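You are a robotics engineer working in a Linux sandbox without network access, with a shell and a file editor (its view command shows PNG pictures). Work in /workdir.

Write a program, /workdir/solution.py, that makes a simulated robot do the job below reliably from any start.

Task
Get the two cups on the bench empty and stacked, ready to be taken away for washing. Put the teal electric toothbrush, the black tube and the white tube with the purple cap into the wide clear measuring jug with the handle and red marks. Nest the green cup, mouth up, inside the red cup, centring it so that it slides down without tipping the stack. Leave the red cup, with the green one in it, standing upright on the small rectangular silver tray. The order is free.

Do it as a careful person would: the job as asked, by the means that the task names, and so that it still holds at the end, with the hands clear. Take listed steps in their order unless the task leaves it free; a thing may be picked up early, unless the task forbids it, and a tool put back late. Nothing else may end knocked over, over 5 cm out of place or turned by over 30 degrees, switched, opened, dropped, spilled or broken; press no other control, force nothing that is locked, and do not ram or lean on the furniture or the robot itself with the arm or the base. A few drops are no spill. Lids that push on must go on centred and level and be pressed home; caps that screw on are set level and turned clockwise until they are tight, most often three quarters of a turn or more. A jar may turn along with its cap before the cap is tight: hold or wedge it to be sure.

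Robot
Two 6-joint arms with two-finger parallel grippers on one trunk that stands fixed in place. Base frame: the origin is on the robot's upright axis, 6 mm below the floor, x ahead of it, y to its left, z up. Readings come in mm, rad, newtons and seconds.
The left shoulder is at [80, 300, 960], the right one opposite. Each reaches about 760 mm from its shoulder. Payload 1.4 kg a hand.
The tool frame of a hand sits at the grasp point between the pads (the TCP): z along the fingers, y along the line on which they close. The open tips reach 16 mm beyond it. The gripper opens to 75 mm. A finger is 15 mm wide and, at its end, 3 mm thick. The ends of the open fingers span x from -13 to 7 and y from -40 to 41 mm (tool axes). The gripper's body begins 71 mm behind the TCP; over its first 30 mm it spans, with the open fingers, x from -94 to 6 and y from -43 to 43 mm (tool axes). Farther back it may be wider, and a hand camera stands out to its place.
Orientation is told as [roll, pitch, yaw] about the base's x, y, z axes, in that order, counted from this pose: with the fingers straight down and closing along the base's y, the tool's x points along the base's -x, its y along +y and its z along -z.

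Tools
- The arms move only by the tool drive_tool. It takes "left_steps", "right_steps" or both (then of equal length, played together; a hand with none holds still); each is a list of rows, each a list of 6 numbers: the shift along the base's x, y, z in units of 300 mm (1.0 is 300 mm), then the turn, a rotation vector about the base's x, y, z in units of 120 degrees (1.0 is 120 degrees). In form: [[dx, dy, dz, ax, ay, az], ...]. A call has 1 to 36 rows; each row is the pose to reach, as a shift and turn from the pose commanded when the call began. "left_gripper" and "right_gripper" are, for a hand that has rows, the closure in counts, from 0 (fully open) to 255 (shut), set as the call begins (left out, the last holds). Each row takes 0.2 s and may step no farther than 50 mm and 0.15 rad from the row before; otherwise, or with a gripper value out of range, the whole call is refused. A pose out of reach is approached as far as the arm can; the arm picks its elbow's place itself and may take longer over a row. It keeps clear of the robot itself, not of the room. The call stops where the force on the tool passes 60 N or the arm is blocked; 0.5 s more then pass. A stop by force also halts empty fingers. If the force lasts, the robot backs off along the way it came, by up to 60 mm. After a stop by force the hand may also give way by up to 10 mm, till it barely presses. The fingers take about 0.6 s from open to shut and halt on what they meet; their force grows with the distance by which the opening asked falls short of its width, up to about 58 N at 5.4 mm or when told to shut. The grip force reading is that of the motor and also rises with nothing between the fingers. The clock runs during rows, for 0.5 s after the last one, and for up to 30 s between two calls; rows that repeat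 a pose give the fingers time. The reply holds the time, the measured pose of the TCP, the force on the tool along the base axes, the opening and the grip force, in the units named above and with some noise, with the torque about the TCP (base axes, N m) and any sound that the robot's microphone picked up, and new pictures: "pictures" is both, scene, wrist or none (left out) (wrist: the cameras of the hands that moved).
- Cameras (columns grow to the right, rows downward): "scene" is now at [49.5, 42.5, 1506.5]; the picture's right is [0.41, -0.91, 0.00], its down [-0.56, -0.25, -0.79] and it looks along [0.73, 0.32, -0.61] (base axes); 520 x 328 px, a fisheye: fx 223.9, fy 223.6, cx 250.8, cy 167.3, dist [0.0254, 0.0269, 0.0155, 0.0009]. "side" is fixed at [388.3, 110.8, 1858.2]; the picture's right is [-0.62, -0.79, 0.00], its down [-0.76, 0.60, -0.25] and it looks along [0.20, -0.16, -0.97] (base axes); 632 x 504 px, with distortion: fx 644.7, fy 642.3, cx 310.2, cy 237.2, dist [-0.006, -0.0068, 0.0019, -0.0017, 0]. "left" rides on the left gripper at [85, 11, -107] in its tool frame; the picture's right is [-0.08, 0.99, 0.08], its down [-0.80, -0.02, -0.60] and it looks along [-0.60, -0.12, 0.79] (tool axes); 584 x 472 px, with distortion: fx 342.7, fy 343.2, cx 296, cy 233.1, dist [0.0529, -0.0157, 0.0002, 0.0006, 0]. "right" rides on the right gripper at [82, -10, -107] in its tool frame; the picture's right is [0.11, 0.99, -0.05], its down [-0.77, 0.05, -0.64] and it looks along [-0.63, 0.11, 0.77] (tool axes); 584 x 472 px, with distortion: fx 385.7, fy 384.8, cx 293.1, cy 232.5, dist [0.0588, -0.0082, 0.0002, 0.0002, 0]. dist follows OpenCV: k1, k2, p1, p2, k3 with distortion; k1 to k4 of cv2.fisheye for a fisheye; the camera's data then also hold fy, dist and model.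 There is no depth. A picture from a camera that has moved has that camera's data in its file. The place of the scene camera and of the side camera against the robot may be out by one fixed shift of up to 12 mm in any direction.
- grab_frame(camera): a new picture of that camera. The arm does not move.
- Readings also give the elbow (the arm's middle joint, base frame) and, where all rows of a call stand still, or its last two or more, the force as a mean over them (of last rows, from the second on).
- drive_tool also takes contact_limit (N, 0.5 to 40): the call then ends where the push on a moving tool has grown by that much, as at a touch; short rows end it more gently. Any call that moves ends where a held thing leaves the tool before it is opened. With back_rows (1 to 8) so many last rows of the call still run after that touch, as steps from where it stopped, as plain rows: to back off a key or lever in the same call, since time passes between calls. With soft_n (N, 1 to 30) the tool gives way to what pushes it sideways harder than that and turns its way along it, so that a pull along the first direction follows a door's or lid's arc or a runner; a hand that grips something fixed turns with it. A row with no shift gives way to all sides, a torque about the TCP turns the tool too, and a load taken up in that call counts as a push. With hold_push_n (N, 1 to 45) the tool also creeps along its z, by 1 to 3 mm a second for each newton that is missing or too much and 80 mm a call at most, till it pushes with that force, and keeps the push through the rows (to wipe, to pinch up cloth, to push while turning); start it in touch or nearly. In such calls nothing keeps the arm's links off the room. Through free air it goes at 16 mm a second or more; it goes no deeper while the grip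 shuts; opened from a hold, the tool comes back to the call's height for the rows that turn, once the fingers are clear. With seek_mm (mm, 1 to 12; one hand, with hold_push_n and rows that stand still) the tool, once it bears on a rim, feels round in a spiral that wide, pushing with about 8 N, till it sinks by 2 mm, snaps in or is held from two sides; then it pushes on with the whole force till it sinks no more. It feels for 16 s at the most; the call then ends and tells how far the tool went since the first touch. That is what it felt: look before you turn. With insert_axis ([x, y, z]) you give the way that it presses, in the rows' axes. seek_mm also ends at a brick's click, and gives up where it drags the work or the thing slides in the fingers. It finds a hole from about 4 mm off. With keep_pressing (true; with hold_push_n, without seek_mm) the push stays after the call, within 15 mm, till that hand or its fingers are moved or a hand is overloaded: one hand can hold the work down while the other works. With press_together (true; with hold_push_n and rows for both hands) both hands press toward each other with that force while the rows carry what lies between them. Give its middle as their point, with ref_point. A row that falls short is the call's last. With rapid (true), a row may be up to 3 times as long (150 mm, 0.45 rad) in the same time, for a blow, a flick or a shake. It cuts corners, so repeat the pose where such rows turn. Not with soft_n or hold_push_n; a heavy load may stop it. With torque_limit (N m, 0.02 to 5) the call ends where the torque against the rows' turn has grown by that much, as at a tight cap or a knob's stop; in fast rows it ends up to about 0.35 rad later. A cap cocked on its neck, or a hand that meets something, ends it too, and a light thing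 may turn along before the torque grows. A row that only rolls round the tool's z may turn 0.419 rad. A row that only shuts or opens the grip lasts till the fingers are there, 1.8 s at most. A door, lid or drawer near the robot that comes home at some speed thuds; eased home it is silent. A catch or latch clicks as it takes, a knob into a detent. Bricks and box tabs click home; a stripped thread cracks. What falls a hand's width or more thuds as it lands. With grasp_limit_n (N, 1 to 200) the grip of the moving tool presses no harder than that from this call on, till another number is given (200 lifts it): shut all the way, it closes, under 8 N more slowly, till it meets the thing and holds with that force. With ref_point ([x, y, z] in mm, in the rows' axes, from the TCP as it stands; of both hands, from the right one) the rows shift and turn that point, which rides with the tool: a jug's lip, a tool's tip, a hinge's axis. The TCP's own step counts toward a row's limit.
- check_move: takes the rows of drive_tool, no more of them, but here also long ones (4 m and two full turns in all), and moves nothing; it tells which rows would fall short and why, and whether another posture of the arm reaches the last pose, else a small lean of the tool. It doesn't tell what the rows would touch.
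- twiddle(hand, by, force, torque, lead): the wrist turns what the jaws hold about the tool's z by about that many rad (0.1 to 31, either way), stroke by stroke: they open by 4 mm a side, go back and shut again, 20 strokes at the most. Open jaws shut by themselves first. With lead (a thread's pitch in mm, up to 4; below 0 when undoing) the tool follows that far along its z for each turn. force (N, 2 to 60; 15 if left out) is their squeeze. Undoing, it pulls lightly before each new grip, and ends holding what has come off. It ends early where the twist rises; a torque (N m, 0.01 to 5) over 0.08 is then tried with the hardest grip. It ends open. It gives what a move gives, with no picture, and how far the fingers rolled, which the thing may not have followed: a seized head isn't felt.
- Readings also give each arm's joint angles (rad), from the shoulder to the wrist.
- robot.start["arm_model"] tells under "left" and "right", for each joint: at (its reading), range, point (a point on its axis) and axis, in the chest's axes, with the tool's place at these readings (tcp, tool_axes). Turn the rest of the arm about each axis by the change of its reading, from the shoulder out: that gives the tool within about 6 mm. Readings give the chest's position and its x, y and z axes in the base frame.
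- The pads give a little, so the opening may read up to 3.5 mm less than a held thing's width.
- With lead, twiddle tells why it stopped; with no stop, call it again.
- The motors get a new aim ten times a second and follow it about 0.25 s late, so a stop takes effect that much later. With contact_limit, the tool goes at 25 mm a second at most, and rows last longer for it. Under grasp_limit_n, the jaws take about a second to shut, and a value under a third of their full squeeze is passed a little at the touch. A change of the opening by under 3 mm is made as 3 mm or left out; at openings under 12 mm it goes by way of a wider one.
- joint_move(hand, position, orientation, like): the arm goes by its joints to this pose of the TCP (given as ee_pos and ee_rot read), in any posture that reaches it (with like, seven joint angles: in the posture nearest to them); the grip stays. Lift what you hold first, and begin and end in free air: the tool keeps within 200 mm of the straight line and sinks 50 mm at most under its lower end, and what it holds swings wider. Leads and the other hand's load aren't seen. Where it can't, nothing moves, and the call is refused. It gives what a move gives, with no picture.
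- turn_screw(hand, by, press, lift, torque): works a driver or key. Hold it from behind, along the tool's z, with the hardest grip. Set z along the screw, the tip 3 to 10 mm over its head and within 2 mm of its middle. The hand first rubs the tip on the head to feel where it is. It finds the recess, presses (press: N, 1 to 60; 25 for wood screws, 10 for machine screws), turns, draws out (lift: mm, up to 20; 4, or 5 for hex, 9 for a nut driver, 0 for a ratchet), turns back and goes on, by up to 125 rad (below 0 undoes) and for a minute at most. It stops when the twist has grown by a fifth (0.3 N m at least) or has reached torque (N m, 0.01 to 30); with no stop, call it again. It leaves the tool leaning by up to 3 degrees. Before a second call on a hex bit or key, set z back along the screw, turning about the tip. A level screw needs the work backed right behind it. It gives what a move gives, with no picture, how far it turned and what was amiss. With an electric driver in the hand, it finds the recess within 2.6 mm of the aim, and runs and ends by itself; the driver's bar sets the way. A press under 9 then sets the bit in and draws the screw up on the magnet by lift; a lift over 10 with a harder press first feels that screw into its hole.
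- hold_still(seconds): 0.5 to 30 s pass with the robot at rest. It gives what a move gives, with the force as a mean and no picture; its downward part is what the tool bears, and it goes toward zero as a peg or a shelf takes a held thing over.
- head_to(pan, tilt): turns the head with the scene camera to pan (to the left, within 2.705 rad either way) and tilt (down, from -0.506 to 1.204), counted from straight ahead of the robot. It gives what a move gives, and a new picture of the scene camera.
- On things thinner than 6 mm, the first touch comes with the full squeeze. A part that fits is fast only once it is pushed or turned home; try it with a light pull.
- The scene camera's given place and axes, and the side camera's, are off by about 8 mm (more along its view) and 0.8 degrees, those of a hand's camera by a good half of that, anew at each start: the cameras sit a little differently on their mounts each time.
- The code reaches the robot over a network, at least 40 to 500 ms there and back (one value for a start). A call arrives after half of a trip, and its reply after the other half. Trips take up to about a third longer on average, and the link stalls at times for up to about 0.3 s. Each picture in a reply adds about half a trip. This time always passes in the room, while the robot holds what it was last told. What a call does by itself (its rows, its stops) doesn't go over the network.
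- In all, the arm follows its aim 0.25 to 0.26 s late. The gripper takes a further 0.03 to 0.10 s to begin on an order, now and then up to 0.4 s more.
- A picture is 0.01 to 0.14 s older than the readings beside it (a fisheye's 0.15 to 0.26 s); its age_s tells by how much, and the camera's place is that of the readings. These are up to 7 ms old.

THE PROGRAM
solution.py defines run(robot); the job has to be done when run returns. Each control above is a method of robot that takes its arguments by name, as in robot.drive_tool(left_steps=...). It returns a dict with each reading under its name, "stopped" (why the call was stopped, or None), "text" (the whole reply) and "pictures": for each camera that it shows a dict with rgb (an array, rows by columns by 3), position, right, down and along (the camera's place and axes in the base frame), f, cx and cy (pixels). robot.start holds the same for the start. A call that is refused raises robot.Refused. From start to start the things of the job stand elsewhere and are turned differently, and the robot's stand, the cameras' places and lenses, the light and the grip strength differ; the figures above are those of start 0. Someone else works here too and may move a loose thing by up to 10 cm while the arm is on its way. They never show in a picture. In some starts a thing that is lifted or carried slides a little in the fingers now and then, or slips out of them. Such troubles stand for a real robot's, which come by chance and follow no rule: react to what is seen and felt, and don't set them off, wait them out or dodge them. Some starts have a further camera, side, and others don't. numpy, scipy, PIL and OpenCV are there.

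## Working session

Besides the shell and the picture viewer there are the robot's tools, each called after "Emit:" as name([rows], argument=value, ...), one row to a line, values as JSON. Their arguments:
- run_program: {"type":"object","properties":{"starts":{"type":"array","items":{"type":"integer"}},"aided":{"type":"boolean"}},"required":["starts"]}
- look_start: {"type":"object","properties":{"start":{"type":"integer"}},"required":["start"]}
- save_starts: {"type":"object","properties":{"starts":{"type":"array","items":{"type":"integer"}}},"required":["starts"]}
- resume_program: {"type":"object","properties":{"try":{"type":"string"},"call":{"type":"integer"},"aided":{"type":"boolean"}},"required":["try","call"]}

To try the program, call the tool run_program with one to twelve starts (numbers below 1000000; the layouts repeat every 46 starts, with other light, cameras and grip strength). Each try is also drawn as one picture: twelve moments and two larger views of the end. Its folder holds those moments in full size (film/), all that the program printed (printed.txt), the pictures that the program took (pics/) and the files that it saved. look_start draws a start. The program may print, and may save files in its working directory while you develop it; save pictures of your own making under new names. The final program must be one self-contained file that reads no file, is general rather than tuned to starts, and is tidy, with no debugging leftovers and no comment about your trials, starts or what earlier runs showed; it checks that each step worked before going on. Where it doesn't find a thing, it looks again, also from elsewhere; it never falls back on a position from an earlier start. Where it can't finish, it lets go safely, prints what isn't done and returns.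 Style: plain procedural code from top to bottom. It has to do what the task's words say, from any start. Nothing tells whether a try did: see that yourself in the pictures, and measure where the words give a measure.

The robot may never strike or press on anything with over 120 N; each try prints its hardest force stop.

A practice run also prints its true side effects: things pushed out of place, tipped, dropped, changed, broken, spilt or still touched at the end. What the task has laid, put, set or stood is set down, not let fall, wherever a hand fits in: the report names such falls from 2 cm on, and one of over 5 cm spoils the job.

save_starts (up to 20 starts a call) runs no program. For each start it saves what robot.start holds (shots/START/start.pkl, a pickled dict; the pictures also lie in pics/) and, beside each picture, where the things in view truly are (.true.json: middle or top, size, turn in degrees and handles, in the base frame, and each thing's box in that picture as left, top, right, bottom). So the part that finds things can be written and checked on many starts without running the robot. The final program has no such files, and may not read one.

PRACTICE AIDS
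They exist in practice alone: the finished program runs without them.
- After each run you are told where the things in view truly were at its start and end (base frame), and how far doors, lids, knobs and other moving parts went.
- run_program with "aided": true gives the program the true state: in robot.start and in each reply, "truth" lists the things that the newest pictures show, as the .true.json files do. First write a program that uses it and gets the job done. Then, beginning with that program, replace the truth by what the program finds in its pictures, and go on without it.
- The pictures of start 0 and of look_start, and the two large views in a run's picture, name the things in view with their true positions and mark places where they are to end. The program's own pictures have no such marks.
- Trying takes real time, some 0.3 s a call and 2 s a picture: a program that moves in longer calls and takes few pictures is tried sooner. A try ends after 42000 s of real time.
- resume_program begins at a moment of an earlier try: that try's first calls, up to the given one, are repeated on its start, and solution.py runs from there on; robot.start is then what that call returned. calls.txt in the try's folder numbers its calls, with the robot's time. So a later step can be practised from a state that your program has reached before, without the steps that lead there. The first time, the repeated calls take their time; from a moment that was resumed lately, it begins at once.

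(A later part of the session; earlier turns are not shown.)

```bash
cd /workdir && cat parts/3_* parts/4_*
```

```text
# ---------------------------------------------------------------- pictures

def make_view(hand, picture):
    """A hand camera's picture, with the state of both arms when it was taken."""
    told = shift(picture["position"])
    told[:3, :3] = Rotation.from_matrix(np.array([picture[k] for k in ("right", "down", "along")]).T).as_matrix()
    return {"hand": hand, "rgb": np.ascontiguousarray(picture["rgb"], np.uint8),
            "lens": np.array([[picture["f"], 0, picture["cx"]], [0, picture.get("fy", picture["f"]), picture["cy"]],
                              [0, 0, 1]], float),
            "dist": np.array(picture.get("dist", np.zeros(5)), float),
            "mount": np.linalg.inv(forward(hand, arms[hand]["joints"])) @ told,
            "way": arms[hand]["way"], "arms": {h: (arm["joints"], arm["gap"]) for h, arm in arms.items()}}


def camera_mount(view):
    """The true pose of a view's camera in the tool frame."""
    arm = arms[view["hand"]]
    return nudged(np.eye(4), arm["errors"][6:12]) @ shift(arm["camera_offset"]) @ view["mount"]


def camera_pose(view):
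    hand = view["hand"]
    return tool_at(hand, view["arms"][hand][0], view["way"]) @ camera_mount(view)


def project(view, points):
    """Pixels and depths of points in the base frame."""
    x, y, depth = np.moveaxis((points - view["pose"][:3, 3]) @ view["pose"][:3, :3], -1, 0)
    x, y = x / np.maximum(depth, 5), y / np.maximum(depth, 5)
    k1, k2, p1, p2, k3 = view["dist"]
    r2 = np.minimum(x * x + y * y, 2)
    radial = 1 + r2 * (k1 + r2 * (k2 + r2 * k3)) + 2 * (p1 * y + p2 * x)
    (fx, _, cx), (_, fy, cy), _ = view["lens"]
    return np.stack([cx + fx * (x * radial + p2 * r2), cy + fy * (y * radial + p1 * r2)], -1), depth


def sample(image, pixels):
    """Image values at a two-dimensional array of pixels; zero outside the image."""
    return cv2.remap(image, pixels.astype(np.float32), None, cv2.INTER_LINEAR)


def draw_depth(view, depth_map, pieces):
    """The depth map with these convex pieces drawn in, each at its least depth."""
    drawn = np.full(depth_map.shape, 1e4, np.float32)
    for pixels, depth in sorted((project(view, piece) for piece in pieces), key=lambda shown: -shown[1].min()):
        if depth.min() > 10:
            hull = cv2.convexHull(np.int32(pixels.round()))
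            cv2.fillConvexPoly(drawn, hull, depth.min())
            cv2.polylines(drawn, [hull], True, depth.min(), 3)
    return np.minimum(depth_map, drawn)


def cover(view, name):
    """Depth map of all that may hide the named thing: the arms and the other opaque things."""
    pieces = [apply(pose, np.r_[ring(other, low[0], 16), ring(other, high[0], 16)])
              for other, pose in poses.items() if other != name and other not in CLEAR
              for low, high in zip(SECTIONS[other], SECTIONS[other][1:])]
    return draw_depth(view, view["depth"], pieces)


def in_sight(depth_map, pixels, depth):
    rows, columns = depth_map.shape
    x, y = np.moveaxis(np.int32(pixels.round()), -1, 0)
    inside = (depth > 30) & (x > 2) & (y > 2) & (x < columns - 3) & (y < rows - 3)
    return inside & (depth < depth_map[y * inside, x * inside])


def ramp(value, low, high):
    return np.clip((value - low) / (high - low), 0, 1)


def white_balance(views):
    """Channel gains that make the brightest unclipped parts of these pictures grey."""
    pixels = np.concatenate([view["rgb"][::4, ::4].reshape(-1, 3) for view in views])
    pixels = pixels[pixels.max(1) < 250]
    white = pixels[pixels.min(1) >= np.percentile(pixels.min(1), 98)].mean(0)
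    return np.float32(white.mean() / white)


def develop(view):
    """Add to a view its colour maps and its edge map."""
    image = cv2.GaussianBlur(np.float32(view["rgb"]), (0, 0), 0.7) * arms[view["hand"]]["gains"]
    hue, saturation, value = cv2.split(cv2.cvtColor(image / 255, cv2.COLOR_RGB2HSV))

    def near(middle, width):
        return ramp(np.abs((hue - middle + 180) % 360 - 180), width + 5, width - 5)

    vivid = ramp(saturation, 0.15, 0.28) * ramp(saturation * value, 0.03, 0.07)
    view["colours"] = np.uint8(255 * np.stack([
        near(357, 17) * ramp(saturation, 0.5, 0.7) * vivid, near(105, 50) * vivid, near(187, 32) * vivid,
        ramp(value, 0.42, 0.26) * ramp(saturation * value, 0.18, 0.1),
        ramp(saturation, 0.3, 0.15) * ramp(value, 0.4, 0.55), near(300, 42) * vivid], -1))

    # Edge strength against its surroundings, with the edge's direction as a doubled angle.
    dx, dy = (cv2.Scharr(image, -1, *order, scale=1 / 32) for order in ((1, 0), (0, 1)))
    xx, xy, yy = (cv2.GaussianBlur((a * b).mean(2), (0, 0), 0.7) for a, b in ((dx, dx), (dx, dy), (dy, dy)))
    scale = cv2.dilate(xx + yy, np.ones((5, 5))) + 2 + 2 * np.percentile(xx + yy, 30)
    view["edges"] = np.stack([(xx - yy) / scale, 2 * xy / scale], -1).astype(np.float32)
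    return view


def situate(view):
    """Add to a view its camera's true pose and the depth map of the arms."""
    hand = view["hand"]
    view["pose"] = camera_pose(view)
    pieces = arm_pieces(hand, *view["arms"][hand])[:7] + arm_pieces(OTHER[hand], *view["arms"][OTHER[hand]])
    view["depth"] = draw_depth(view, np.full(view["rgb"].shape[:2], 1e4, np.float32), pieces)
    return view


def doubled(direction):
    """Cosine and sine of twice the angle of a direction, which is the same for its opposite."""
    x, y = np.moveaxis(unit(direction), -1, 0)
    return np.stack([x * x - y * y, 2 * x * y], -1)


def find_camera_offset(views):
    """How far a hand's camera sits from its told place, by the edges of the fingers, which stay put in its views."""
    edges = np.mean([view["edges"] for view in views], 0)
    ends = np.r_[FINGER_EDGES, FINGER_EDGES * [1, -1, 1]]
    points, offset = np.linspace(ends[:, 0], ends[:, 1], 30, axis=1), np.zeros(3)
    for blur, span in ((4, 18), (1.5, 3.5), (0.7, 0.7)):
        offsets = offset + box(*[np.linspace(-span, span, 17)] * 3)
        pixels = project({**views[0], "pose": views[0]["mount"]}, points - offsets[:, None, None])[0]
        along = doubled(np.gradient(pixels, axis=2)).reshape(len(offsets), -1, 2)
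        found = sample(cv2.GaussianBlur(edges, (0, 0), blur), pixels.reshape(along.shape))
        offset = offsets[(found * along).sum((1, 2)).argmin()]
    return offset


def match_features(views):
    """Features seen in two views: the numbers of both views, and both rays in their cameras' frames."""
    sift = cv2.SIFT_create(contrastThreshold=0.02, enable_precise_upscale=True)
    features = {}
    for k, view in enumerate(views):
        points, looks = sift.detectAndCompute(cv2.cvtColor(view["rgb"], cv2.COLOR_RGB2GRAY), None)
        if len(points) >= LEAST_MATCHES:
            flat = cv2.undistortPoints(np.array([[point.pt] for point in points]), view["lens"], view["dist"])[:, 0]
            features[k] = np.c_[flat, np.ones(len(flat))], np.sqrt(looks / looks.sum(1, keepdims=True))
    matches = [(np.zeros(0, int), np.zeros(0, int), np.zeros((0, 3)), np.zeros((0, 3)))]
    for i, j in itertools.combinations(features, 2):
        unlike = 1 - features[i][1] @ features[j][1].T
        best = unlike.argmin(1)
        first, second = np.partition(unlike, 1, 1)[:, :2].T
        a, b = features[i][0], features[j][0][best]
        mutual = unlike.min(0)[best] == first
        on_gripper = norm(a - b) < 0.006
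        good = np.flatnonzero(mutual & (first < 0.6 * second) & ~on_gripper)
        if len(good) >= LEAST_MATCHES:
            agree = cv2.findEssentialMat(a[good, :2], b[good, :2], np.eye(3), cv2.RANSAC, 0.999, 0.003, 200)[1]
            good = good[np.flatnonzero(agree)]
        if len(good) >= LEAST_MATCHES:
            matches.append((np.full(len(good), i), np.full(len(good), j), unit(a[good]), unit(b[good])))
    return [np.concatenate(column) for column in zip(*matches)]


def calibrate(views):
    """Find the errors of both arms at which the rays to the same features meet. Tells how many then do."""
    first, second, first_rays, second_rays = match_features(views)

    def misses(errors):
        for hand, own in zip(HANDS, errors.reshape(2, -1)):
            set_errors(hand, own * ERROR_SPREAD)
        cameras = np.array([camera_pose(view) for view in views])
        a = np.einsum("nij,nj->ni", cameras[first, :3, :3], first_rays)
        b = np.einsum("nij,nj->ni", cameras[second, :3, :3], second_rays)
        baseline = cameras[first, :3, 3] - cameras[second, :3, 3]
        plane = np.cross(a, baseline)
        return 1000 * (plane * b).sum(1) / (np.hypot(norm(plane), norm(np.cross(b, baseline))) + 1e-9)

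    guess = np.zeros(2 * len(ERROR_SPREAD))
    identity = np.eye(len(guess))
    for tolerance in (56, 34, 22, 14, 8, 5.5, 4, 3, 2):  # in mrad
        miss = misses(guess)
        slopes = np.array([(misses(guess + 1e-3 * axis) - miss) / 1e-3 for axis in identity])
        for _ in range(8):
            weighted = slopes / (tolerance ** 2 + miss ** 2) ** 1.5
            step = -np.linalg.solve(weighted @ slopes.T + identity, weighted @ miss + guess)
            guess, miss = guess + step, miss + step @ slopes
    return (np.abs(misses(guess)) < 3).sum()


# ---------------------------------------------------------------- finding things

def measure_outline(name, pose, view, depth_map, reach, swell=0.0):
    """Seek the true edge across each visible outline point, about reach mm either way.

    Gives the points, their normals, the mm to the edge, its weight, and the visible and the matching length.
    """
    points, normals, tangents, colours = outline(name, pose, view["pose"][:3, 3])
    points = points + swell * normals
    (pixels, outward, along), depths = project(view, np.array([points, points + normals, points + tangents]))
    seen = in_sight(depth_map, pixels, depths[0])
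    if seen.sum() < 6:
        return None
    outward, along, pixels, colours = (outward - pixels)[seen], (along - pixels)[seen], pixels[seen], colours[seen]
    pixel = 1 / np.median(norm(outward))
    reach = max(reach, 1.3 * pixel)
    offsets = np.linspace(-2.5, 2.5, 2 * int(3.5 * reach / pixel) + 1) * reach
    line = pixels[:, None] + offsets[:, None] * outward[:, None]
    strength = np.maximum(-(sample(view["edges"], line) * doubled(along)[:, None]).sum(-1), 0)
    if colours[0] >= 0:
        beside = 2.5 * unit(outward)[:, None]
        within, beyond = (sample(view["colours"], line + side * beside)[np.arange(len(line)), :, colours] / 255
                          for side in (-1, 1))
        strength *= np.sqrt((0.1 + 0.9 * within) * (1 - 0.7 * beyond))
    belief = strength ** 3 * np.exp(-0.5 * (offsets / reach) ** 2) + 1e-6
    offset = belief @ offsets / belief.sum(1)
    variance = belief @ offsets ** 2 / belief.sum(1) - offset ** 2
    length = norm(along) * pixel
    weight = np.minimum(length / 6, 1) * ramp(belief.max(1), 0, 0.3) / (variance + pixel ** 2)
    on_edge = strength[:, np.abs(offsets) <= pixel].max(1)
    return points[seen], normals[seen], offset, weight, length.sum(), length @ on_edge


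def fit(name, start, views, freedom, reach=6.0):
    """Fit a thing's outline to the views. Each row of freedom is a step that it may well have taken from the start.

    Each view may be off by a small shift of its own, and its blur may swell the thing. Gives the pose and a score.
    """
    views = [view for view in views if measure_outline(name, start, view, view["depth"], 0)]
    depth_maps = [cover(view, name) for view in views]
    count = len(freedom)
    state = np.zeros(count + 4 * len(views))
    for stage in (1, 0.8, 0.6, 0.45, 0.3, 0.2, 0.1, 0):
        pose = nudged(start, state[:count] @ freedom)
        matrix, vector, visible, matching = np.eye(len(state)), -state, 0, 0
        for k, (view, depth_map) in enumerate(zip(views, depth_maps)):
            own, away = slice(count + 4 * k, count + 4 * k + 4), distance(view["pose"], start)
            slack = np.array([0.3 + away / 400] * 3 + [0.15 + away / 500])
            *own_shift, swell = slack * state[own]
            found = measure_outline(name, shift(own_shift) @ pose, view, depth_map, stage * reach, swell)
            if found:
                points, normals, offset, weight, length, matched = found
                slopes = np.zeros((len(points), len(state)))
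                slopes[:, :count] = np.c_[np.cross(points - pose[:3, 3], normals), normals] @ freedom.T
                slopes[:, own] = slack * np.c_[normals, np.ones(len(points))]
                matrix += slopes.T * weight @ slopes
                vector += slopes.T * weight @ offset
                visible, matching = visible + length, matching + matched
        state += np.linalg.solve(matrix, vector)
    return nudged(start, state[:count] @ freedom), matching / (visible + 40)


def resting_freedom(name, slide, lean=0.0, rise=1.5):
    """The freedom of a thing that is not held, from mm and degrees."""
    return np.diag([*np.radians([lean, lean, 2 * slide * (name in (*TUBES, TRAY))]), slide, slide, rise])


def held_freedom(pose, tool):
    """The freedom of a thing between the fingers: above all, it may swing about their pads and slide down."""
    turns = np.r_[np.radians([[2], [8], [2]]) * tool[:3, :3].T, [0.08 * pose[:3, 2]]]
    return np.r_[np.c_[turns, np.cross(turns, pose[:3, 3] - tool[:3, 3])], np.diag([0, 0, 0, 2, 2, 5])[3:]]


def slice_evidence(views, depth_maps, grid):
    """Over a level grid of points: the mean colour maps and the mean edge, turned into the grid's plane."""
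    total, count = np.zeros(grid.shape[:2] + (len(COLOURS) + 2,), np.float32), np.ones(grid.shape[:2])
    for view, depth_map in zip(views, depth_maps):
        pixels, depth = project(view, grid)
        seen = in_sight(depth_map, pixels, depth)
        edge = sample(cv2.GaussianBlur(view["edges"], (0, 0), 1), pixels)[seen]
        angle = np.arctan2(edge[:, 1], edge[:, 0]) / 2
        normal = np.c_[np.cos(angle), np.sin(angle)]
        normal = np.stack([(np.gradient(pixels, axis=k)[seen] * normal).sum(1) for k in (0, 1)], -1)
        total[seen] += np.c_[sample(view["colours"], pixels)[seen] / 255, norm(edge)[:, None] * doubled(normal)]
        count += seen
    return total / np.float32(count[..., None])


def probes(name, attitude):
    """Points of a thing so turned, each with the evidence expected there: its colours, and edges on its top."""
    channels = np.eye(len(COLOURS) + 2)
    found = []
    if tilt(attitude) < 1 and name != BRUSH:
        rim = apply(attitude, ring(name, height(name), 32))
        edges = -doubled((np.roll(rim, 1, 0) - np.roll(rim, -1, 0))[:, :2]) @ channels[-2:]
        found += list(zip(rim, edges / len(rim)))
    if name not in CLEAR:
        across = attitude[:3, 1]
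        sides = [across, -across, np.cross(across, UP), np.cross(UP, across)][:4 if tilt(attitude) < 45 else 2]
        for z, side in itertools.product(np.array([0.07, 0.35, 0.6, 0.9]) * height(name), sides):
            colour, (length, width) = channels[colour_at(name, z)], half_axes(name, z)
            found.append((on_axis(attitude, z) + 0.7 * width * side, colour / 16))
            found.append((on_axis(attitude, z) + (length + 12) * side, -colour / 24))
    return found


def level_grid(area, z, border=0):
    """Points over an area at this height, with so many more round it."""
    xs, ys = (low + CELL * np.arange(-border, (high - low) // CELL + border) for low, high in (area[:2], area[2:]))
    return np.stack(np.meshgrid(xs, ys, [z], indexing="ij"), -1)[:, :, 0]


def probe_scores(name, views, attitudes, area):
    """For each attitude and each place in the area, how well the views bear out a thing's probes."""
    border = 90 if tilt(attitudes[0]) > 1 else 36
    depth_maps = [cover(view, name) for view in views]
    slices = {}
    scores = np.zeros((len(attitudes), *level_grid(area, 0).shape[:2]), np.float32)
    for score, attitude in zip(scores, attitudes):
        for point, expected in probes(name, attitude):
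            z = round(point[2])
            if z not in slices:
                slices[z] = np.moveaxis(slice_evidence(views, depth_maps, level_grid(area, z, border)), -1, 0).copy()
            i, j = border + np.int32(np.round(point[:2] / CELL))
            for k in np.flatnonzero(expected):
                score += expected[k] * slices[z][k, i:i + score.shape[0], j:j + score.shape[1]]
    return scores


def wall_scores(views, feet):
    """For a grid of places, how plainly the views show the two sides of a jug that stands there."""
    levels = np.linspace(8, height(JUG) - 10, 8)[:, None, None, None]
    total, count = np.zeros(feet.shape[:2]), 1.0 + len(views)
    for view, side in itertools.product(views, (1, -1)):
        across = side * unit(np.cross(feet - view["pose"][:3, 3], UP))
        pixels, depth = project(view, feet + levels * UP + half_axes(JUG, levels)[0] * across)
        seen = in_sight(cover(view, JUG), pixels, depth)
        edges = np.array([sample(view["edges"], level) for level in pixels])
        total += (seen * np.maximum(-(edges * doubled(pixels[-1] - pixels[0])).sum(-1), 0)).sum(0)
        count = count + seen.sum(0)
    return total / count


def search(name, views, attitudes, area, count=4):
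    """The likeliest poses of a thing in the area, with one of these attitudes (which include its height)."""
    places = level_grid(area, 0)
    if name == JUG:
        scores = np.array([wall_scores(views, places + attitude[:3, 3]) for attitude in attitudes]) - CLUTTER
    else:
        scores = probe_scores(name, views, attitudes, area)
    found = []
    for _ in range(count):
        k, i, j = np.unravel_index(scores.argmax(), scores.shape)
        found.append((scores[k, i, j], shift(places[i, j]) @ attitudes[k]))
        scores[:, max(i - 5, 0):i + 6, max(j - 5, 0):j + 6] = -1
    return [pose for score, pose in found if score >= 0.6 * found[0][0]]


def standing(name, z):
    """The attitudes in which a thing can stand at this height."""
    step = {TRAY: 4, BLACK: 15, WHITE: 15}.get(name, 180)
    return shift([0, 0, z]) @ turn("z", np.radians(np.arange(0, 180, step)))


def leaning(z):
    """The attitudes in which a thing at this height can lean on a rim."""
    headings = turn("z", np.radians(np.arange(0, 360, 20)))
    return np.concatenate([shift(z * UP) @ headings @ turn("y", np.radians(lean)) for lean in (12, 22, 32)])


def lying(name):
    """The attitudes in which a thing can lie on the bench."""
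    headings = turn("z", np.radians(np.arange(0, 360, 7.5)))
    return shift((room["bench"] + SECTIONS[name][1][1]) * UP) @ headings @ turn("y", np.pi / 2)


def best_fit(name, starts, views, freedom):
    return max((fit(name, start, views, freedom) for start in starts), key=lambda result: result[1], default=(None, 0))


def green_rise(views):
    """How far the green cup stands above its seat in the red one, or None unless views from above show it in there.

    Along upright lines through the cups' far walls, the green begins within the red cup's mouth and ends at its rim.
    """
    rises = np.arange(-9, 70)
    rim = apply(poses[RED], ring(GREEN, height(GREEN), 36) + FLOOR[RED] * UP)
    found = []
    for view in views:
        sight = unit(rim.mean(0) - view["pose"][:3, 3])
        pixels, depth = project(view, rim[np.argsort(rim @ sight)[-7:], None] + rises[:, None] * UP)
        seen = in_sight(view["depth"], pixels, depth)[:, rises < 25].all(1) & (sight[2] < -0.2)
        for green in sample(view["colours"], pixels)[seen, :, colour_at(GREEN, 0)] > 100:
            end = np.cumsum(green - 0.8 * np.maximum.accumulate(green)).argmax()
            found.append(rises[end] if green[rises < 0].any() else np.inf)
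    return max(np.median(found), 0) if found and np.isfinite(np.median(found)) else None


def find_handle(views):
    """The pose of the jug's handle: where, round the jug, its outline matches best."""
    depth_maps = [cover(view, HANDLE) for view in views]

    def score(pose):
        found = [measure_outline(HANDLE, pose, view, depth_map, 0) for view, depth_map in zip(views, depth_maps)]
        return sum(one[5] for one in found if one) / (200 + sum(one[4] for one in found if one))

    return max(poses[JUG] @ turn("z", np.radians(np.arange(0, 360, 1.5))) @ shift([HANDLE_REACH, 0, 0]), key=score)
```

```bash
cd /workdir && cat parts/5_* parts/6_*
```

```text
# ---------------------------------------------------------------- planning

def skin(corners, spacing):
    """Points all over a piece that has eight corners."""
    grid = corners.reshape(2, 2, 2, 3)
    for axis in range(3):
        low, high = np.moveaxis(grid, axis, 0)
        grid = np.linspace(low, high, 1 + max(round(norm(high - low).max() / spacing), 1), axis=axis)
    outside = np.ones(grid.shape[:3], bool)
    outside[1:-1, 1:-1, 1:-1] = False
    return grid[outside]


def hand_balls(gap):
    """The hand as small balls: their centres in the tool frame, and their radii."""
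    skins = [skin(piece, spacing) for piece, spacing in zip(hand_pieces(gap), [4, 4, 9, 9] + [16] * 6)]
    return np.concatenate(skins), np.repeat([0, 0, 2, 2] + [8] * 6, [len(points) for points in skins])


def arm_balls(hand, joints):
    """Centres of the large balls that cover an arm from the hand up."""
    points, tool = chain(hand, true_joints(hand, joints))
    on_hand = np.array([[-10, 0, -20], [-60, 0, -70], [60, 0, -110], [0, 0, -80], [-48, 0, -130]])
    links = [np.linspace(points[..., k + 1, :], points[..., k, :], count, False, axis=-2)
             for k, count in ((2, 2), (1, 5), (0, 4))]
    return np.concatenate([apply(tool, on_hand)] + links, -2)


def clearance(points, radii, names):
    """The least gap between a set of balls and the bench or the named things; it may be one of many sets."""
    gaps = np.minimum(points[..., 2] - room["bench"], radii + FAR)
    for name in names:
        offsets = points - on_axis(poses[name], height(name) / 2)
        near = np.einsum("...i,...i", offsets, offsets) < (90 + FAR + radii) ** 2
        gaps[near] = np.minimum(gaps[near], gap_to(name, poses[name], points[near]))
    return (gaps - radii).min(-1)


def others(name):
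    return [other for other in poses if other != name]


def arm_clearance(hand, joints, other_joints):
    """For each posture of an arm, its least gap with its load to the things and to the other arm's postures."""
    arm = arms[hand]
    points, radii = hand_balls(arm["gap"])
    if arm["held"]:
        load = np.concatenate([ring(arm["held"], z, 16) for z in np.linspace(0, height(arm["held"]), 12)])
        points, radii = np.r_[points, apply(np.linalg.inv(arm["hold"]), load)], np.r_[radii, np.zeros(len(load))]
    balls = arm_balls(hand, joints)
    other_balls = arm_balls(OTHER[hand], other_joints).reshape(-1, 3)
    return np.min([clearance(apply(tool_at(hand, joints), points), radii, others(arm["held"])),
                   clearance(balls[:, 5:], ARM_RADIUS, others(arm["held"])),
                   KDTree(other_balls).query(balls)[0].min(1) - 2 * ARM_RADIUS - 15,
                   norm(balls[..., :2]).min(1) - ARM_RADIUS - TRUNK_RADIUS], 0)


def joint_line(start, end, step):
    return np.linspace(start, end, 2 + int(norm((end - start) * JOINT_LEVER) / step))


def waypoints(hand, goal):
    """The present posture, the goal and detours between them; and the cost of going from each to each.

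    With a load, a way costs more the farther the load could fall.
    """
    arm = arms[hand]
    line = forward(hand, np.linspace(arm["joints"], goal, 9))
    lines = [shift(up * UP) @ line[::2] for up in (0, 40, 90, 150, 220)]
    if arm["held"]:
        levels = lowest(arm["held"], line @ np.linalg.inv(arm["hold"]))[:, None]
        lines += [shift((level - levels) * UP) @ line for level in levels[[0, -1]]]
    line = np.concatenate(lines)
    inward = unit(([60, 300 * HANDS[hand], 0] - line[:, :3, 3]) * [1, 1, 0])
    detours = inverse(hand, np.array([shift(back * inward) @ line for back in (-40, 0, 50, 110, 190)]))
    nodes = np.r_[[arm["joints"], goal], detours[joint_room(detours) > 0.04]]
    lengths = norm((nodes[:, None] - nodes) * JOINT_LEVER)
    if arm["held"]:
        loads = tool_at(hand, nodes) @ np.linalg.inv(arm["hold"])
        falls = lowest(arm["held"], loads) - room["bench"] * (loads[:, 0, 3] > room["front"])
        risks = ramp(falls, 35, 90) + 3 * ramp(falls, 90, 600)
        lengths *= 1 + 3 * (risks[:, None] + risks)
    return nodes, 60 + lengths


def route(hand, goal):
    """Postures through which the arm gets to the goal with room to spare, or None.

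    Only the legs of the best way so far are checked. Unchecked ones count for more each time, so that the search ends.
    """
    nodes, costs = waypoints(hand, goal)
    other_joints = arms[OTHER[hand]]["joints"]
    gaps = arm_clearance(hand, nodes, other_joints)
    least = min(gaps[0] - 2, 0)
    blocked = 1 + np.flatnonzero(gaps[1:] < 0)
    costs[blocked] = costs[:, blocked] = np.inf
    checked = np.zeros(costs.shape, bool)
    for doubt in 1.01 ** np.arange(1000):
        totals, following = dijkstra(np.where(checked, costs, doubt * costs), indices=1, return_predecessors=True)
        if np.isinf(totals[0]):
            break
        path = [0]
        while path[-1] != 1:
            path.append(following[path[-1]])
        legs = [leg for leg in zip(path, path[1:]) if not checked[leg]]
        if not legs:
            return nodes[path[1:]]
        for i, j in legs:
            gaps = arm_clearance(hand, joint_line(nodes[i], nodes[j], 15)[1:], other_joints)
            risk = (400 * ramp(gaps, 35, 0) ** 3 + 1500 * ramp(gaps, 14, 0) ** 2).sum()
            costs[i, j] = costs[j, i] = costs[i, j] + risk if gaps.min() >= (least if i == 0 else 0) else np.inf
            checked[i, j] = checked[j, i] = True
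    return None


def viewpoints(hand, name, pose, other_joints, eyes):
    """Postures, one after another, from which an arm sees a thing at this pose well, and not as these eyes do."""
    points = on_axis(pose, np.array([0.15, 0.5, 1]) * height(name))
    point = points[1]
    heading, pitch, roll, reach = np.array(list(itertools.product(
        range(-120, 121, 10), range(35, 80, 10), range(0, 360, 30), (290, 340, 400, 470, 550, 640, 740)))).T
    cameras = shift(point) @ pointing(heading, pitch, roll) @ shift(-reach[:, None] * UP) @ turn("x", -PAST_FINGERS)
    joints = joints_for(hand, cameras @ np.linalg.inv(arms[hand]["mount"]), 1)
    balls = arm_balls(hand, joints)[:, :7]
    usable = (joint_room(joints) > 0.08) & (balls[..., 2].min(1) > room["bench"] + 170)
    usable &= (np.abs(balls[..., 1]).max(1) < 520) & (balls[..., 0].min(1) > 180) & (reach > 2 * height(name) - 50)
    joints, places = joints[usable], cameras[usable, :3, 3]
    sight = np.linspace(points[:, None], places, 20, axis=2)
    past_arm = KDTree(arm_balls(OTHER[hand], other_joints[-1])[1:]).query(sight)[0].min(2) - ARM_RADIUS
    past_things = clearance(sight[:, :, 1:], 0, set(poses) - {name, container_at(name, pose), *CLEAR})
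    costs = 100 * ramp(arm_clearance(hand, joints, other_joints), 45, 0)
    costs += 1.5 * (ramp(past_things, 20, 0) + ramp(past_arm, 20, -10)).mean(0)

    def knowledge(eye):
        ray = unit(eye - point)
        return (np.eye(3) - ray[..., None] * ray[..., None, :]) / (300 ** 2 + norm(eye - point)[..., None, None] ** 2)

    known = sum((knowledge(eye) for eye in eyes), np.eye(3) / 2000 ** 2)
    for _ in range(min(len(joints), 6)):
        doubt = np.trace(np.linalg.inv(known + knowledge(places)), axis1=1, axis2=2)
        best = np.argmin(costs + np.log(doubt) + 0.05 * norm(joints - arms[hand]["joints"]))
        yield joints[best]
        known += knowledge(places[best])
        costs += ramp(norm(unit(places - point) - unit(places[best] - point)), 0.6, 0.1)


def holds(name):
    """Ways to hold a thing: the tool's pose in its frame, the width between the fingers, and a cost."""
    found = []
    for pitch in range(30, 76 if name in CUPS else 101, 5):
        sine, cosine = np.sin(np.radians(pitch)), np.cos(np.radians(pitch))
        if name in CUPS:
            # The inner finger spans a chord of the rim; the outer one meets the wall at the chord's middle.
            radius = half_axes(name, height(name))[0]
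            taper = (radius - SECTIONS[name][1][1]) / height(name)
            depth = min(PINCH_DEPTH[name], 40 * cosine / sine)
            chord = 10 * cosine + depth * sine / cosine
            width = WALL[name] + chord ** 2 / (8 * radius)
            ahead, z = chord / 2 - 16 * sine - 6 * cosine, height(name) - depth + 4 * sine + 16 * cosine
            found += [(shift([ahead, side * (radius - width / 2), z]) @ turn("x", -side * taper) @ pointing(0, pitch),
                       width, (max(pitch - 50, 0) / 12) ** 2) for side in (1, -1)]
        else:
            for z, heading, cost in GRIPS[name]:
                if name == BRUSH and (BRUSH_HEAD - z) * (sine - cosine) < 22:
                    cost += 5  # the fingers would touch its head
                tips = z - 16 * max(cosine, 0) - 4 * sine
                width = 2 * (half_axes(name, z)[0] if heading else half_axes(name, tips)[1])
                found.append((shift(z * UP) @ pointing(heading, pitch) @ shift(BITE[name] * UP), width, cost))
    return found


def spins(name):
    """Turns about its axis that leave a thing (nearly) alike, each with a cost."""
    if name in TUBES:
        angles = np.array([0, -8, 8, -16, 16, -26, 26])
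        return turn("z", np.radians(np.r_[angles, angles + 180])), np.tile(angles / 10, 2) ** 2
    return turn("z", np.radians(np.arange(0, 360, 8))), np.zeros(45)


def opening(width, spare):
    return min(width + spare, FULL_GAP)


def standoff(name, tool, share=1.0):
    """The tool's pose back along its straight approach to a thing; it comes down well over a cup's near rim."""
    return shift(20 * share * (name in CUPS) * UP) @ tool @ shift(-60 * share * UP)


def container_at(name, pose):
    """The cup, jug or tray in which the lower end of a thing with this pose is, or None."""
    low = on_axis(pose, [0 if pose[2, 2] > 0 else height(name)])
    for other in CONTAINERS[CONTAINERS.index(name) + 1 if name in CONTAINERS else 0:]:
        if other in poses:
            x, y, z = apply(np.linalg.inv(poses[other]), low)[0]
            length, width = half_axes(other, height(other))
            within = max(abs(x) / length, abs(y) / width) if other == TRAY else np.hypot(x, y) / width
            if within < 1 and -15 < z < height(other):
                return other
    return None


def lifted(hand, name, pose):
    """A thing's pose, or each of several like ones, raised clear of what it stands in or on."""
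    first = pose.reshape(-1, 4, 4)[0]
    container = container_at(name, first)
    rim = poses[container][2, 3] + height(container) if container else room["bench"] + 10
    place = shift(pose[..., :3, 3])
    raised = shift(pose[..., :3, 3] * [1, 1, 0] + (rim + 20 + first[2, 3] - lowest(name, first)) * UP)
    if name == WHITE and container == JUG:
        # The hand must be steep to reach into the jug, but flatter to reach above it: so the tube goes in aslant.
        outward = turn("z", np.arctan2(first[1, 3] - 300 * HANDS[hand], first[0, 3]))
        raised = raised @ outward @ turn("y", -0.3) @ outward.T
    return raised @ np.linalg.inv(place) @ pose


def tightness(gaps):
    return np.where(gaps > 0.5, 12 / np.maximum(gaps, 0.5), np.inf)


def own_tightness(name, hold, width):
    """How narrowly the open hand passes the thing itself on its way to this hold, or to each of several."""
    points, radii = hand_balls(opening(width, GRASP_SPARE))
    ways = np.array([standoff(name, hold, share) for share in (0, 0.3, 0.6, 1)])
    return tightness((gap_to(name, np.eye(4), apply(ways, points)) - radii).min((0, -1)))


def access_costs(name, hand, hold, gap, places, thinning):
    """How awkward it is to hold a thing at each of these poses, with the ways back and up; infinite if it can't be."""
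    tools = places @ hold
    ways = np.array([tools, standoff(name, tools), lifted(hand, name, places) @ hold])
    spare = joint_room(joints_for(hand, ways, 1)).min(0)
    usable = spare > 0.015
    costs = np.where(usable, 0.15 / np.maximum(spare, 0.015) + 10 * ramp(spare, 0.08, 0), np.inf)
    points, radii = (values[::thinning] for values in hand_balls(gap))
    ways = np.array([tools, (2 * tools + ways[1]) / 3, ways[1], (2 * tools + ways[2]) / 3])
    costs[usable] += tightness(clearance(apply(ways[:, usable], points), radii, others(name)).min(0))
    return costs


def best_access(name, hand, hold, gap, places, costs):
    """The least cost of holding a thing at any of these poses, with that pose's own cost, and its number."""
    bounds = costs + access_costs(name, hand, hold, gap, places, 11)
    best = (np.inf, 0)
    for some in np.array_split(np.argsort(bounds), 1 + len(bounds) // 12):
        if bounds[some[0]] < best[0] - 0.3:
            best = min(best, *zip(costs[some] + access_costs(name, hand, hold, gap, places[some], 1), some))
    return best


def spots_in_jug(name):
    """Spots on the jug's floor for a thing, each with the least gap there once all that is to come is in too."""
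    to_come = [name] + [other for other in CONTENTS if other != name and not is_done(other)]
    angles = np.radians(np.arange(0, 360, 12))
    spots = np.concatenate([shift(poses[JUG][:3, 3]) @ turn("z", angles) @ shift([0, reach, FLOOR[JUG]])
                            for reach in (16, 20, 24)])
    feet = spots[:, :3, 3]
    levels = np.arange(30, 220, 8)
    margins = 3 * (levels > 115)  # the edges up there stop a thing, while the slopes below only guide it
    free = clearance(feet[:, None] + levels[:, None] * UP, margins, set(poses) - set(to_come))
    choices = list(zip(np.ix_(*[range(len(feet))] * len(to_come)), [SECTIONS[other][1][1] for other in to_come]))
    gaps = [free[spot] - radius for spot, radius in choices]
    gaps += [norm(feet[a] - feet[b]) - r - s for (a, r), (b, s) in itertools.combinations(choices, 2)]
    return spots, np.min(np.broadcast_arrays(*gaps), 0).reshape(len(feet), -1).max(1)


def goals(name):
    """Poses at which a thing may be let go so that it ends where it belongs, each with a cost."""
    if name == RED:
        along = np.arange(-24, 25, 8)
        spots, costs = poses[TRAY] @ shift(box(along, [0], [FLOOR[TRAY]])), (along / 22) ** 2
    elif name == GREEN:
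        spots, costs = poses[RED] @ shift([FLOOR[RED] * UP]), np.zeros(1)
    else:
        spots, gaps = spots_in_jug(name)
        roomy = gaps > gaps.max() - 4
        spots, costs = spots[roomy], gaps.max() - gaps[roomy]
    falls = np.array(FALLS.get(name, [0]))[:, None, None]
    turns, turn_costs = spins(name)
    targets = shift(falls[..., None] * UP) @ spots[:, None] @ turns
    return targets.reshape(-1, 4, 4), ((falls / 9) ** 3 + costs[:, None] + 0.2 * turn_costs).ravel()


def is_done(name):
    seat = SEATS[name]
    if name not in poses or container_at(name, poses[name]) != seat:
        return False
    rise = poses[name][2, 3] - poses[seat][2, 3] - FLOOR[seat]
    return name in CONTENTS or tilt(poses[name]) < 6 and rise < SEATED[name]


def best_pick(name, hand, hold, width):
    """The cost of taking a thing with this hold, and the spin about its axis at which that goes best."""
    turns, costs = spins(name)
    costs = costs * max(width / 15, 1) + own_tightness(name, turns @ hold if name in TUBES else hold, width)
    cost, best = best_access(name, hand, hold, opening(width, GRASP_SPARE), poses[name] @ turns, costs)
    return cost, turns[best]


def best_place(name, hand, hold, width, targets, costs):
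    """The cost of setting down a thing so held, and the target at which that goes best."""
    cost, best = best_access(name, hand, hold, opening(width, RELEASE_SPARE), targets, costs)
    return cost, targets[best]


def free_spots(name):
    """Spots on the bench, amid the things but well away from each, that are near to both arms."""
    spots = box(np.arange(*SEARCH_AREA[:2], 25), np.arange(*SEARCH_AREA[2:], 25), [room["bench"]])
    rims = spots[:, None] + ring(name, 0, 8)
    usable = (Delaunay(room["feet"]).find_simplex(rims[..., :2]) >= 0).all(1)
    for other in others(name):
        column = spots[:, None] + np.arange(5, 200, 15)[:, None] * UP
        usable &= gap_to(other, poses[other], column).min(1) > half_axes(name, 0)[0] + 25
    spots = spots[usable]
    return spots[np.argsort(np.hypot(spots[:, 0] - 60, np.abs(spots[:, 1]) + 300))[:24]]


def stops_at(name, spots):
    """Poses in which a thing may be stood at these spots, each with a cost."""
    turns, costs = spins(name)
    return (spots[:, None] @ turns).reshape(-1, 4, 4), np.tile(costs, len(spots))


def plan_move(name):
    """The best way to bring a thing to its place, or else to a stop from which it can be brought there."""
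    targets = goals(name)
    options = [(hand, hold, width) for hand in HANDS for hold, width, _ in holds(name)]
    hold_costs = np.array([cost for _ in HANDS for _, _, cost in holds(name)])
    picks = np.array([best_pick(name, *option)[0] for option in options])
    places = np.array([best_place(name, *option, *targets)[0] for option in options])
    totals, stop = hold_costs + picks + places, None
    spots = free_spots(name)
    if len(spots) and totals.min() > picks.min() + places.min() + STOP_COST:
        turns, turn_costs = spins(name)
        stops = (shift(spots[:, None]) @ standing(name, 0)[::2]).reshape(-1, 4, 4)
        spun = stops[:, None] @ turns[turn_costs == 0]
        there = np.array([access_costs(name, hand, hold, opening(width, GRASP_SPARE), spun, 11).min(1)
                          for hand, hold, width in options]) + hold_costs[:, None]
        onward = places + [own_tightness(name, hold, width) for _, hold, width in options]
        detours = picks[:, None] + there + STOP_COST + (there + onward[:, None]).min(0)
        if detours.min() < totals.min():
            totals, stop = detours.min(1), stops_at(name, stops[[detours.min(0).argmin()]])
    hand, hold, width = options[totals.argmin()]
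    return {"cost": totals.min(), "hand": hand, "hold": best_pick(name, hand, hold, width)[1] @ hold, "width": width,
            "stop": stop}


# ---------------------------------------------------------------- moving

def read(reply):
    for hand, arm in arms.items():
        told = shift(reply[f"{hand}_ee_pos"])
        told[:3, :3] = Rotation.from_euler("xyz", reply[f"{hand}_ee_rot"]).as_matrix() * [-1, 1, -1]
        arm["joints"], arm["gap"] = inverse(hand, told), reply[f"{hand}_finger_gap"]
        if arm["held"]:
            poses[arm["held"]] = tool_now(hand) @ np.linalg.inv(arm["hold"])


def unload(hand):
    """Note that a hand's thing has left it, and now rests on what was below it."""
    name = arms[hand]["held"]
    arms[hand].update(held=None, lead=LEAD)
    poses[name][2, 3] = room["bench"]
    seat = container_at(name, poses[name])
    if seat:
        poses[name][2, 3] = poses[seat][2, 3] + FLOOR[seat]


def drive(robot, hand, path, **options):
    """Send an arm through these joint readings, one to a row, and check that it got through with its load."""
    arm = arms[hand]
    for first in range(0, len(path), 36):
        rows, began = [], arm["aim"]
        for joints in path[first:first + 36]:
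            for state in ("way", "push"):
                arm[state] = np.clip(arm[state] + (joints - arm["goal"]) / 0.003, -1, 1)
            lead = ((1 - arm["push"]) * arm["lead"][0] + (1 + arm["push"]) * arm["lead"][1]) / 2
            arm["goal"], arm["aim"] = joints, forward(hand, joints + lead)
            step = step_between(began, arm["aim"])
            rows.append(np.r_[step[3:] / 300, np.degrees(step[:3]) / 120].tolist())
        try:
            reply = robot.drive_tool(**{f"{hand}_steps": rows}, **options)
        except robot.Refused as refusal:
            arm.update(goal=arm["joints"], aim=began)
            raise Trouble(f"the {hand} arm: {refusal}") from refusal
        read(reply)
        stopped = reply["stopped"] or ("out of reach" if "out of reach" in reply["text"] else "")
        if stopped:
            arm.update(goal=arm["joints"], aim=forward(hand, arm["joints"]))
        for holder in HANDS:
            name = arms[holder]["held"]
            if name and (arms[holder]["gap"] < EMPTY_GAP or "left the tool" in stopped):
                unload(holder)
                unsure.add(name)
                raise Trouble(f"the {name} slipped out of the fingers")
        if stopped:
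            raise Trouble(f"the {hand} arm: {stopped}")


def eased(start, end, speed):
    """Shares of the way between two postures, one to a row, with a soft start and end; speed is in mm a row."""
    count = 3 + int(1.6 * norm((end - start) * JOINT_LEVER) / speed)
    return (1 - np.cos(np.linspace(0, np.pi, count)[1:, None])) / 2


def swing(robot, hand, postures):
    """Go by the joints through these postures, which lie in free air."""
    arm = arms[hand]
    corners = [arm["goal"], *postures]
    speed = 24 if arm["held"] else 27
    path = [start + (end - start) * eased(start, end, speed) for start, end in zip(corners, corners[1:])]
    drive(robot, hand, [*np.concatenate(path), corners[-1], corners[-1]])
    miss = step_between(forward(hand, arm["goal"]), forward(hand, arm["joints"]))
    if norm(miss[3:]) > 9 and not arm["held"]:  # a stop has left the robot's command elsewhere than reckoned
        arm["aim"] = nudged(arm["aim"], 0.8 * miss)
        drive(robot, hand, [arm["goal"]] * 3)


def travel(robot, hand, goal):
    """Go to a posture round whatever is in the way."""
    postures = route(hand, goal)
    if postures is None:
        raise Trouble(f"the {hand} arm finds no free way")
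    swing(robot, hand, postures)


def settle(robot, hand, tolerance=1.2):
    """Correct the command until the soft joints have got to their goal. Tells whether they are free to get there."""
    arm = arms[hand]
    point, lead = np.linalg.inv(arm["hold"]) if arm["held"] else np.eye(4), arm["lead"]
    for tries in range(7):
        off = distance(forward(hand, arm["goal"]) @ point, forward(hand, arm["joints"]) @ point)
        if off < tolerance + 0.2 * tries or off > 20 or tries == 6:
            break
        miss = np.clip(arm["goal"] - arm["joints"], -0.01, 0.01)
        arm["lead"] = arm["lead"] + 0.6 * miss * [ramp(-arm["push"], -2, 1), ramp(arm["push"], -2, 1)]
        arm["push"] = np.where(np.abs(miss) * JOINT_LEVER > 0.7, np.sign(miss), arm["push"] / 2)
        drive(robot, hand, [arm["goal"]] * 3)
    if off > 7:
        arm["lead"] = lead
    return off <= 7


def straight_path(hand, tool, speed=14):
    start = tool_at(hand, arms[hand]["goal"])
    shares = eased(arms[hand]["goal"], joints_for(hand, tool), speed)
    return joints_for(hand, np.array([nudged(start, step) for step in shares * step_between(start, tool)]))


def glide(robot, hand, tool, speed=14):
    """Take the tool to this pose along a straight line."""
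    path = straight_path(hand, tool, speed)
    if joint_room(path).min() < -0.02:
        raise Trouble(f"the {hand} arm can't reach")
    drive(robot, hand, [*path, path[-1], path[-1]])


def set_fingers(robot, hand, gap, force=200):
    if abs(gap - arms[hand]["gap"]) > 2:
        counts = round(255 * (1 - gap / FULL_GAP))
        drive(robot, hand, [arms[hand]["goal"]] * 7, grasp_limit_n=force, **{f"{hand}_gripper": counts})


def draw_back(robot, hand):
    """Loosen a hand's fingers, take it out of the tight place where it worked, and open it wide."""
    arm = arms[hand]
    set_fingers(robot, hand, opening(arm["gap"], RELEASE_SPARE))
    tool = tool_now(hand)
    paths = [straight_path(hand, shift(up * UP) @ tool @ shift(-back * UP))
             for back, up in ((60, 0), (55, 20), (40, 40), (20, 55), (0, 60), (30, 0))]
    paths = [path for path in paths if joint_room(path[2:]).min() > -0.02]
    if paths:
        gaps = [arm_clearance(hand, path, arms[OTHER[hand]]["joints"]) for path in paths]
        drive(robot, hand, paths[np.argmin([np.exp(-gap / 5).mean() for gap in gaps])])
    points, radii = hand_balls(FULL_GAP)
    if clearance(apply(tool_now(hand), points), radii, poses) < 6:
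        travel(robot, hand, posture(hand, HOME))
    set_fingers(robot, hand, FULL_GAP)
```

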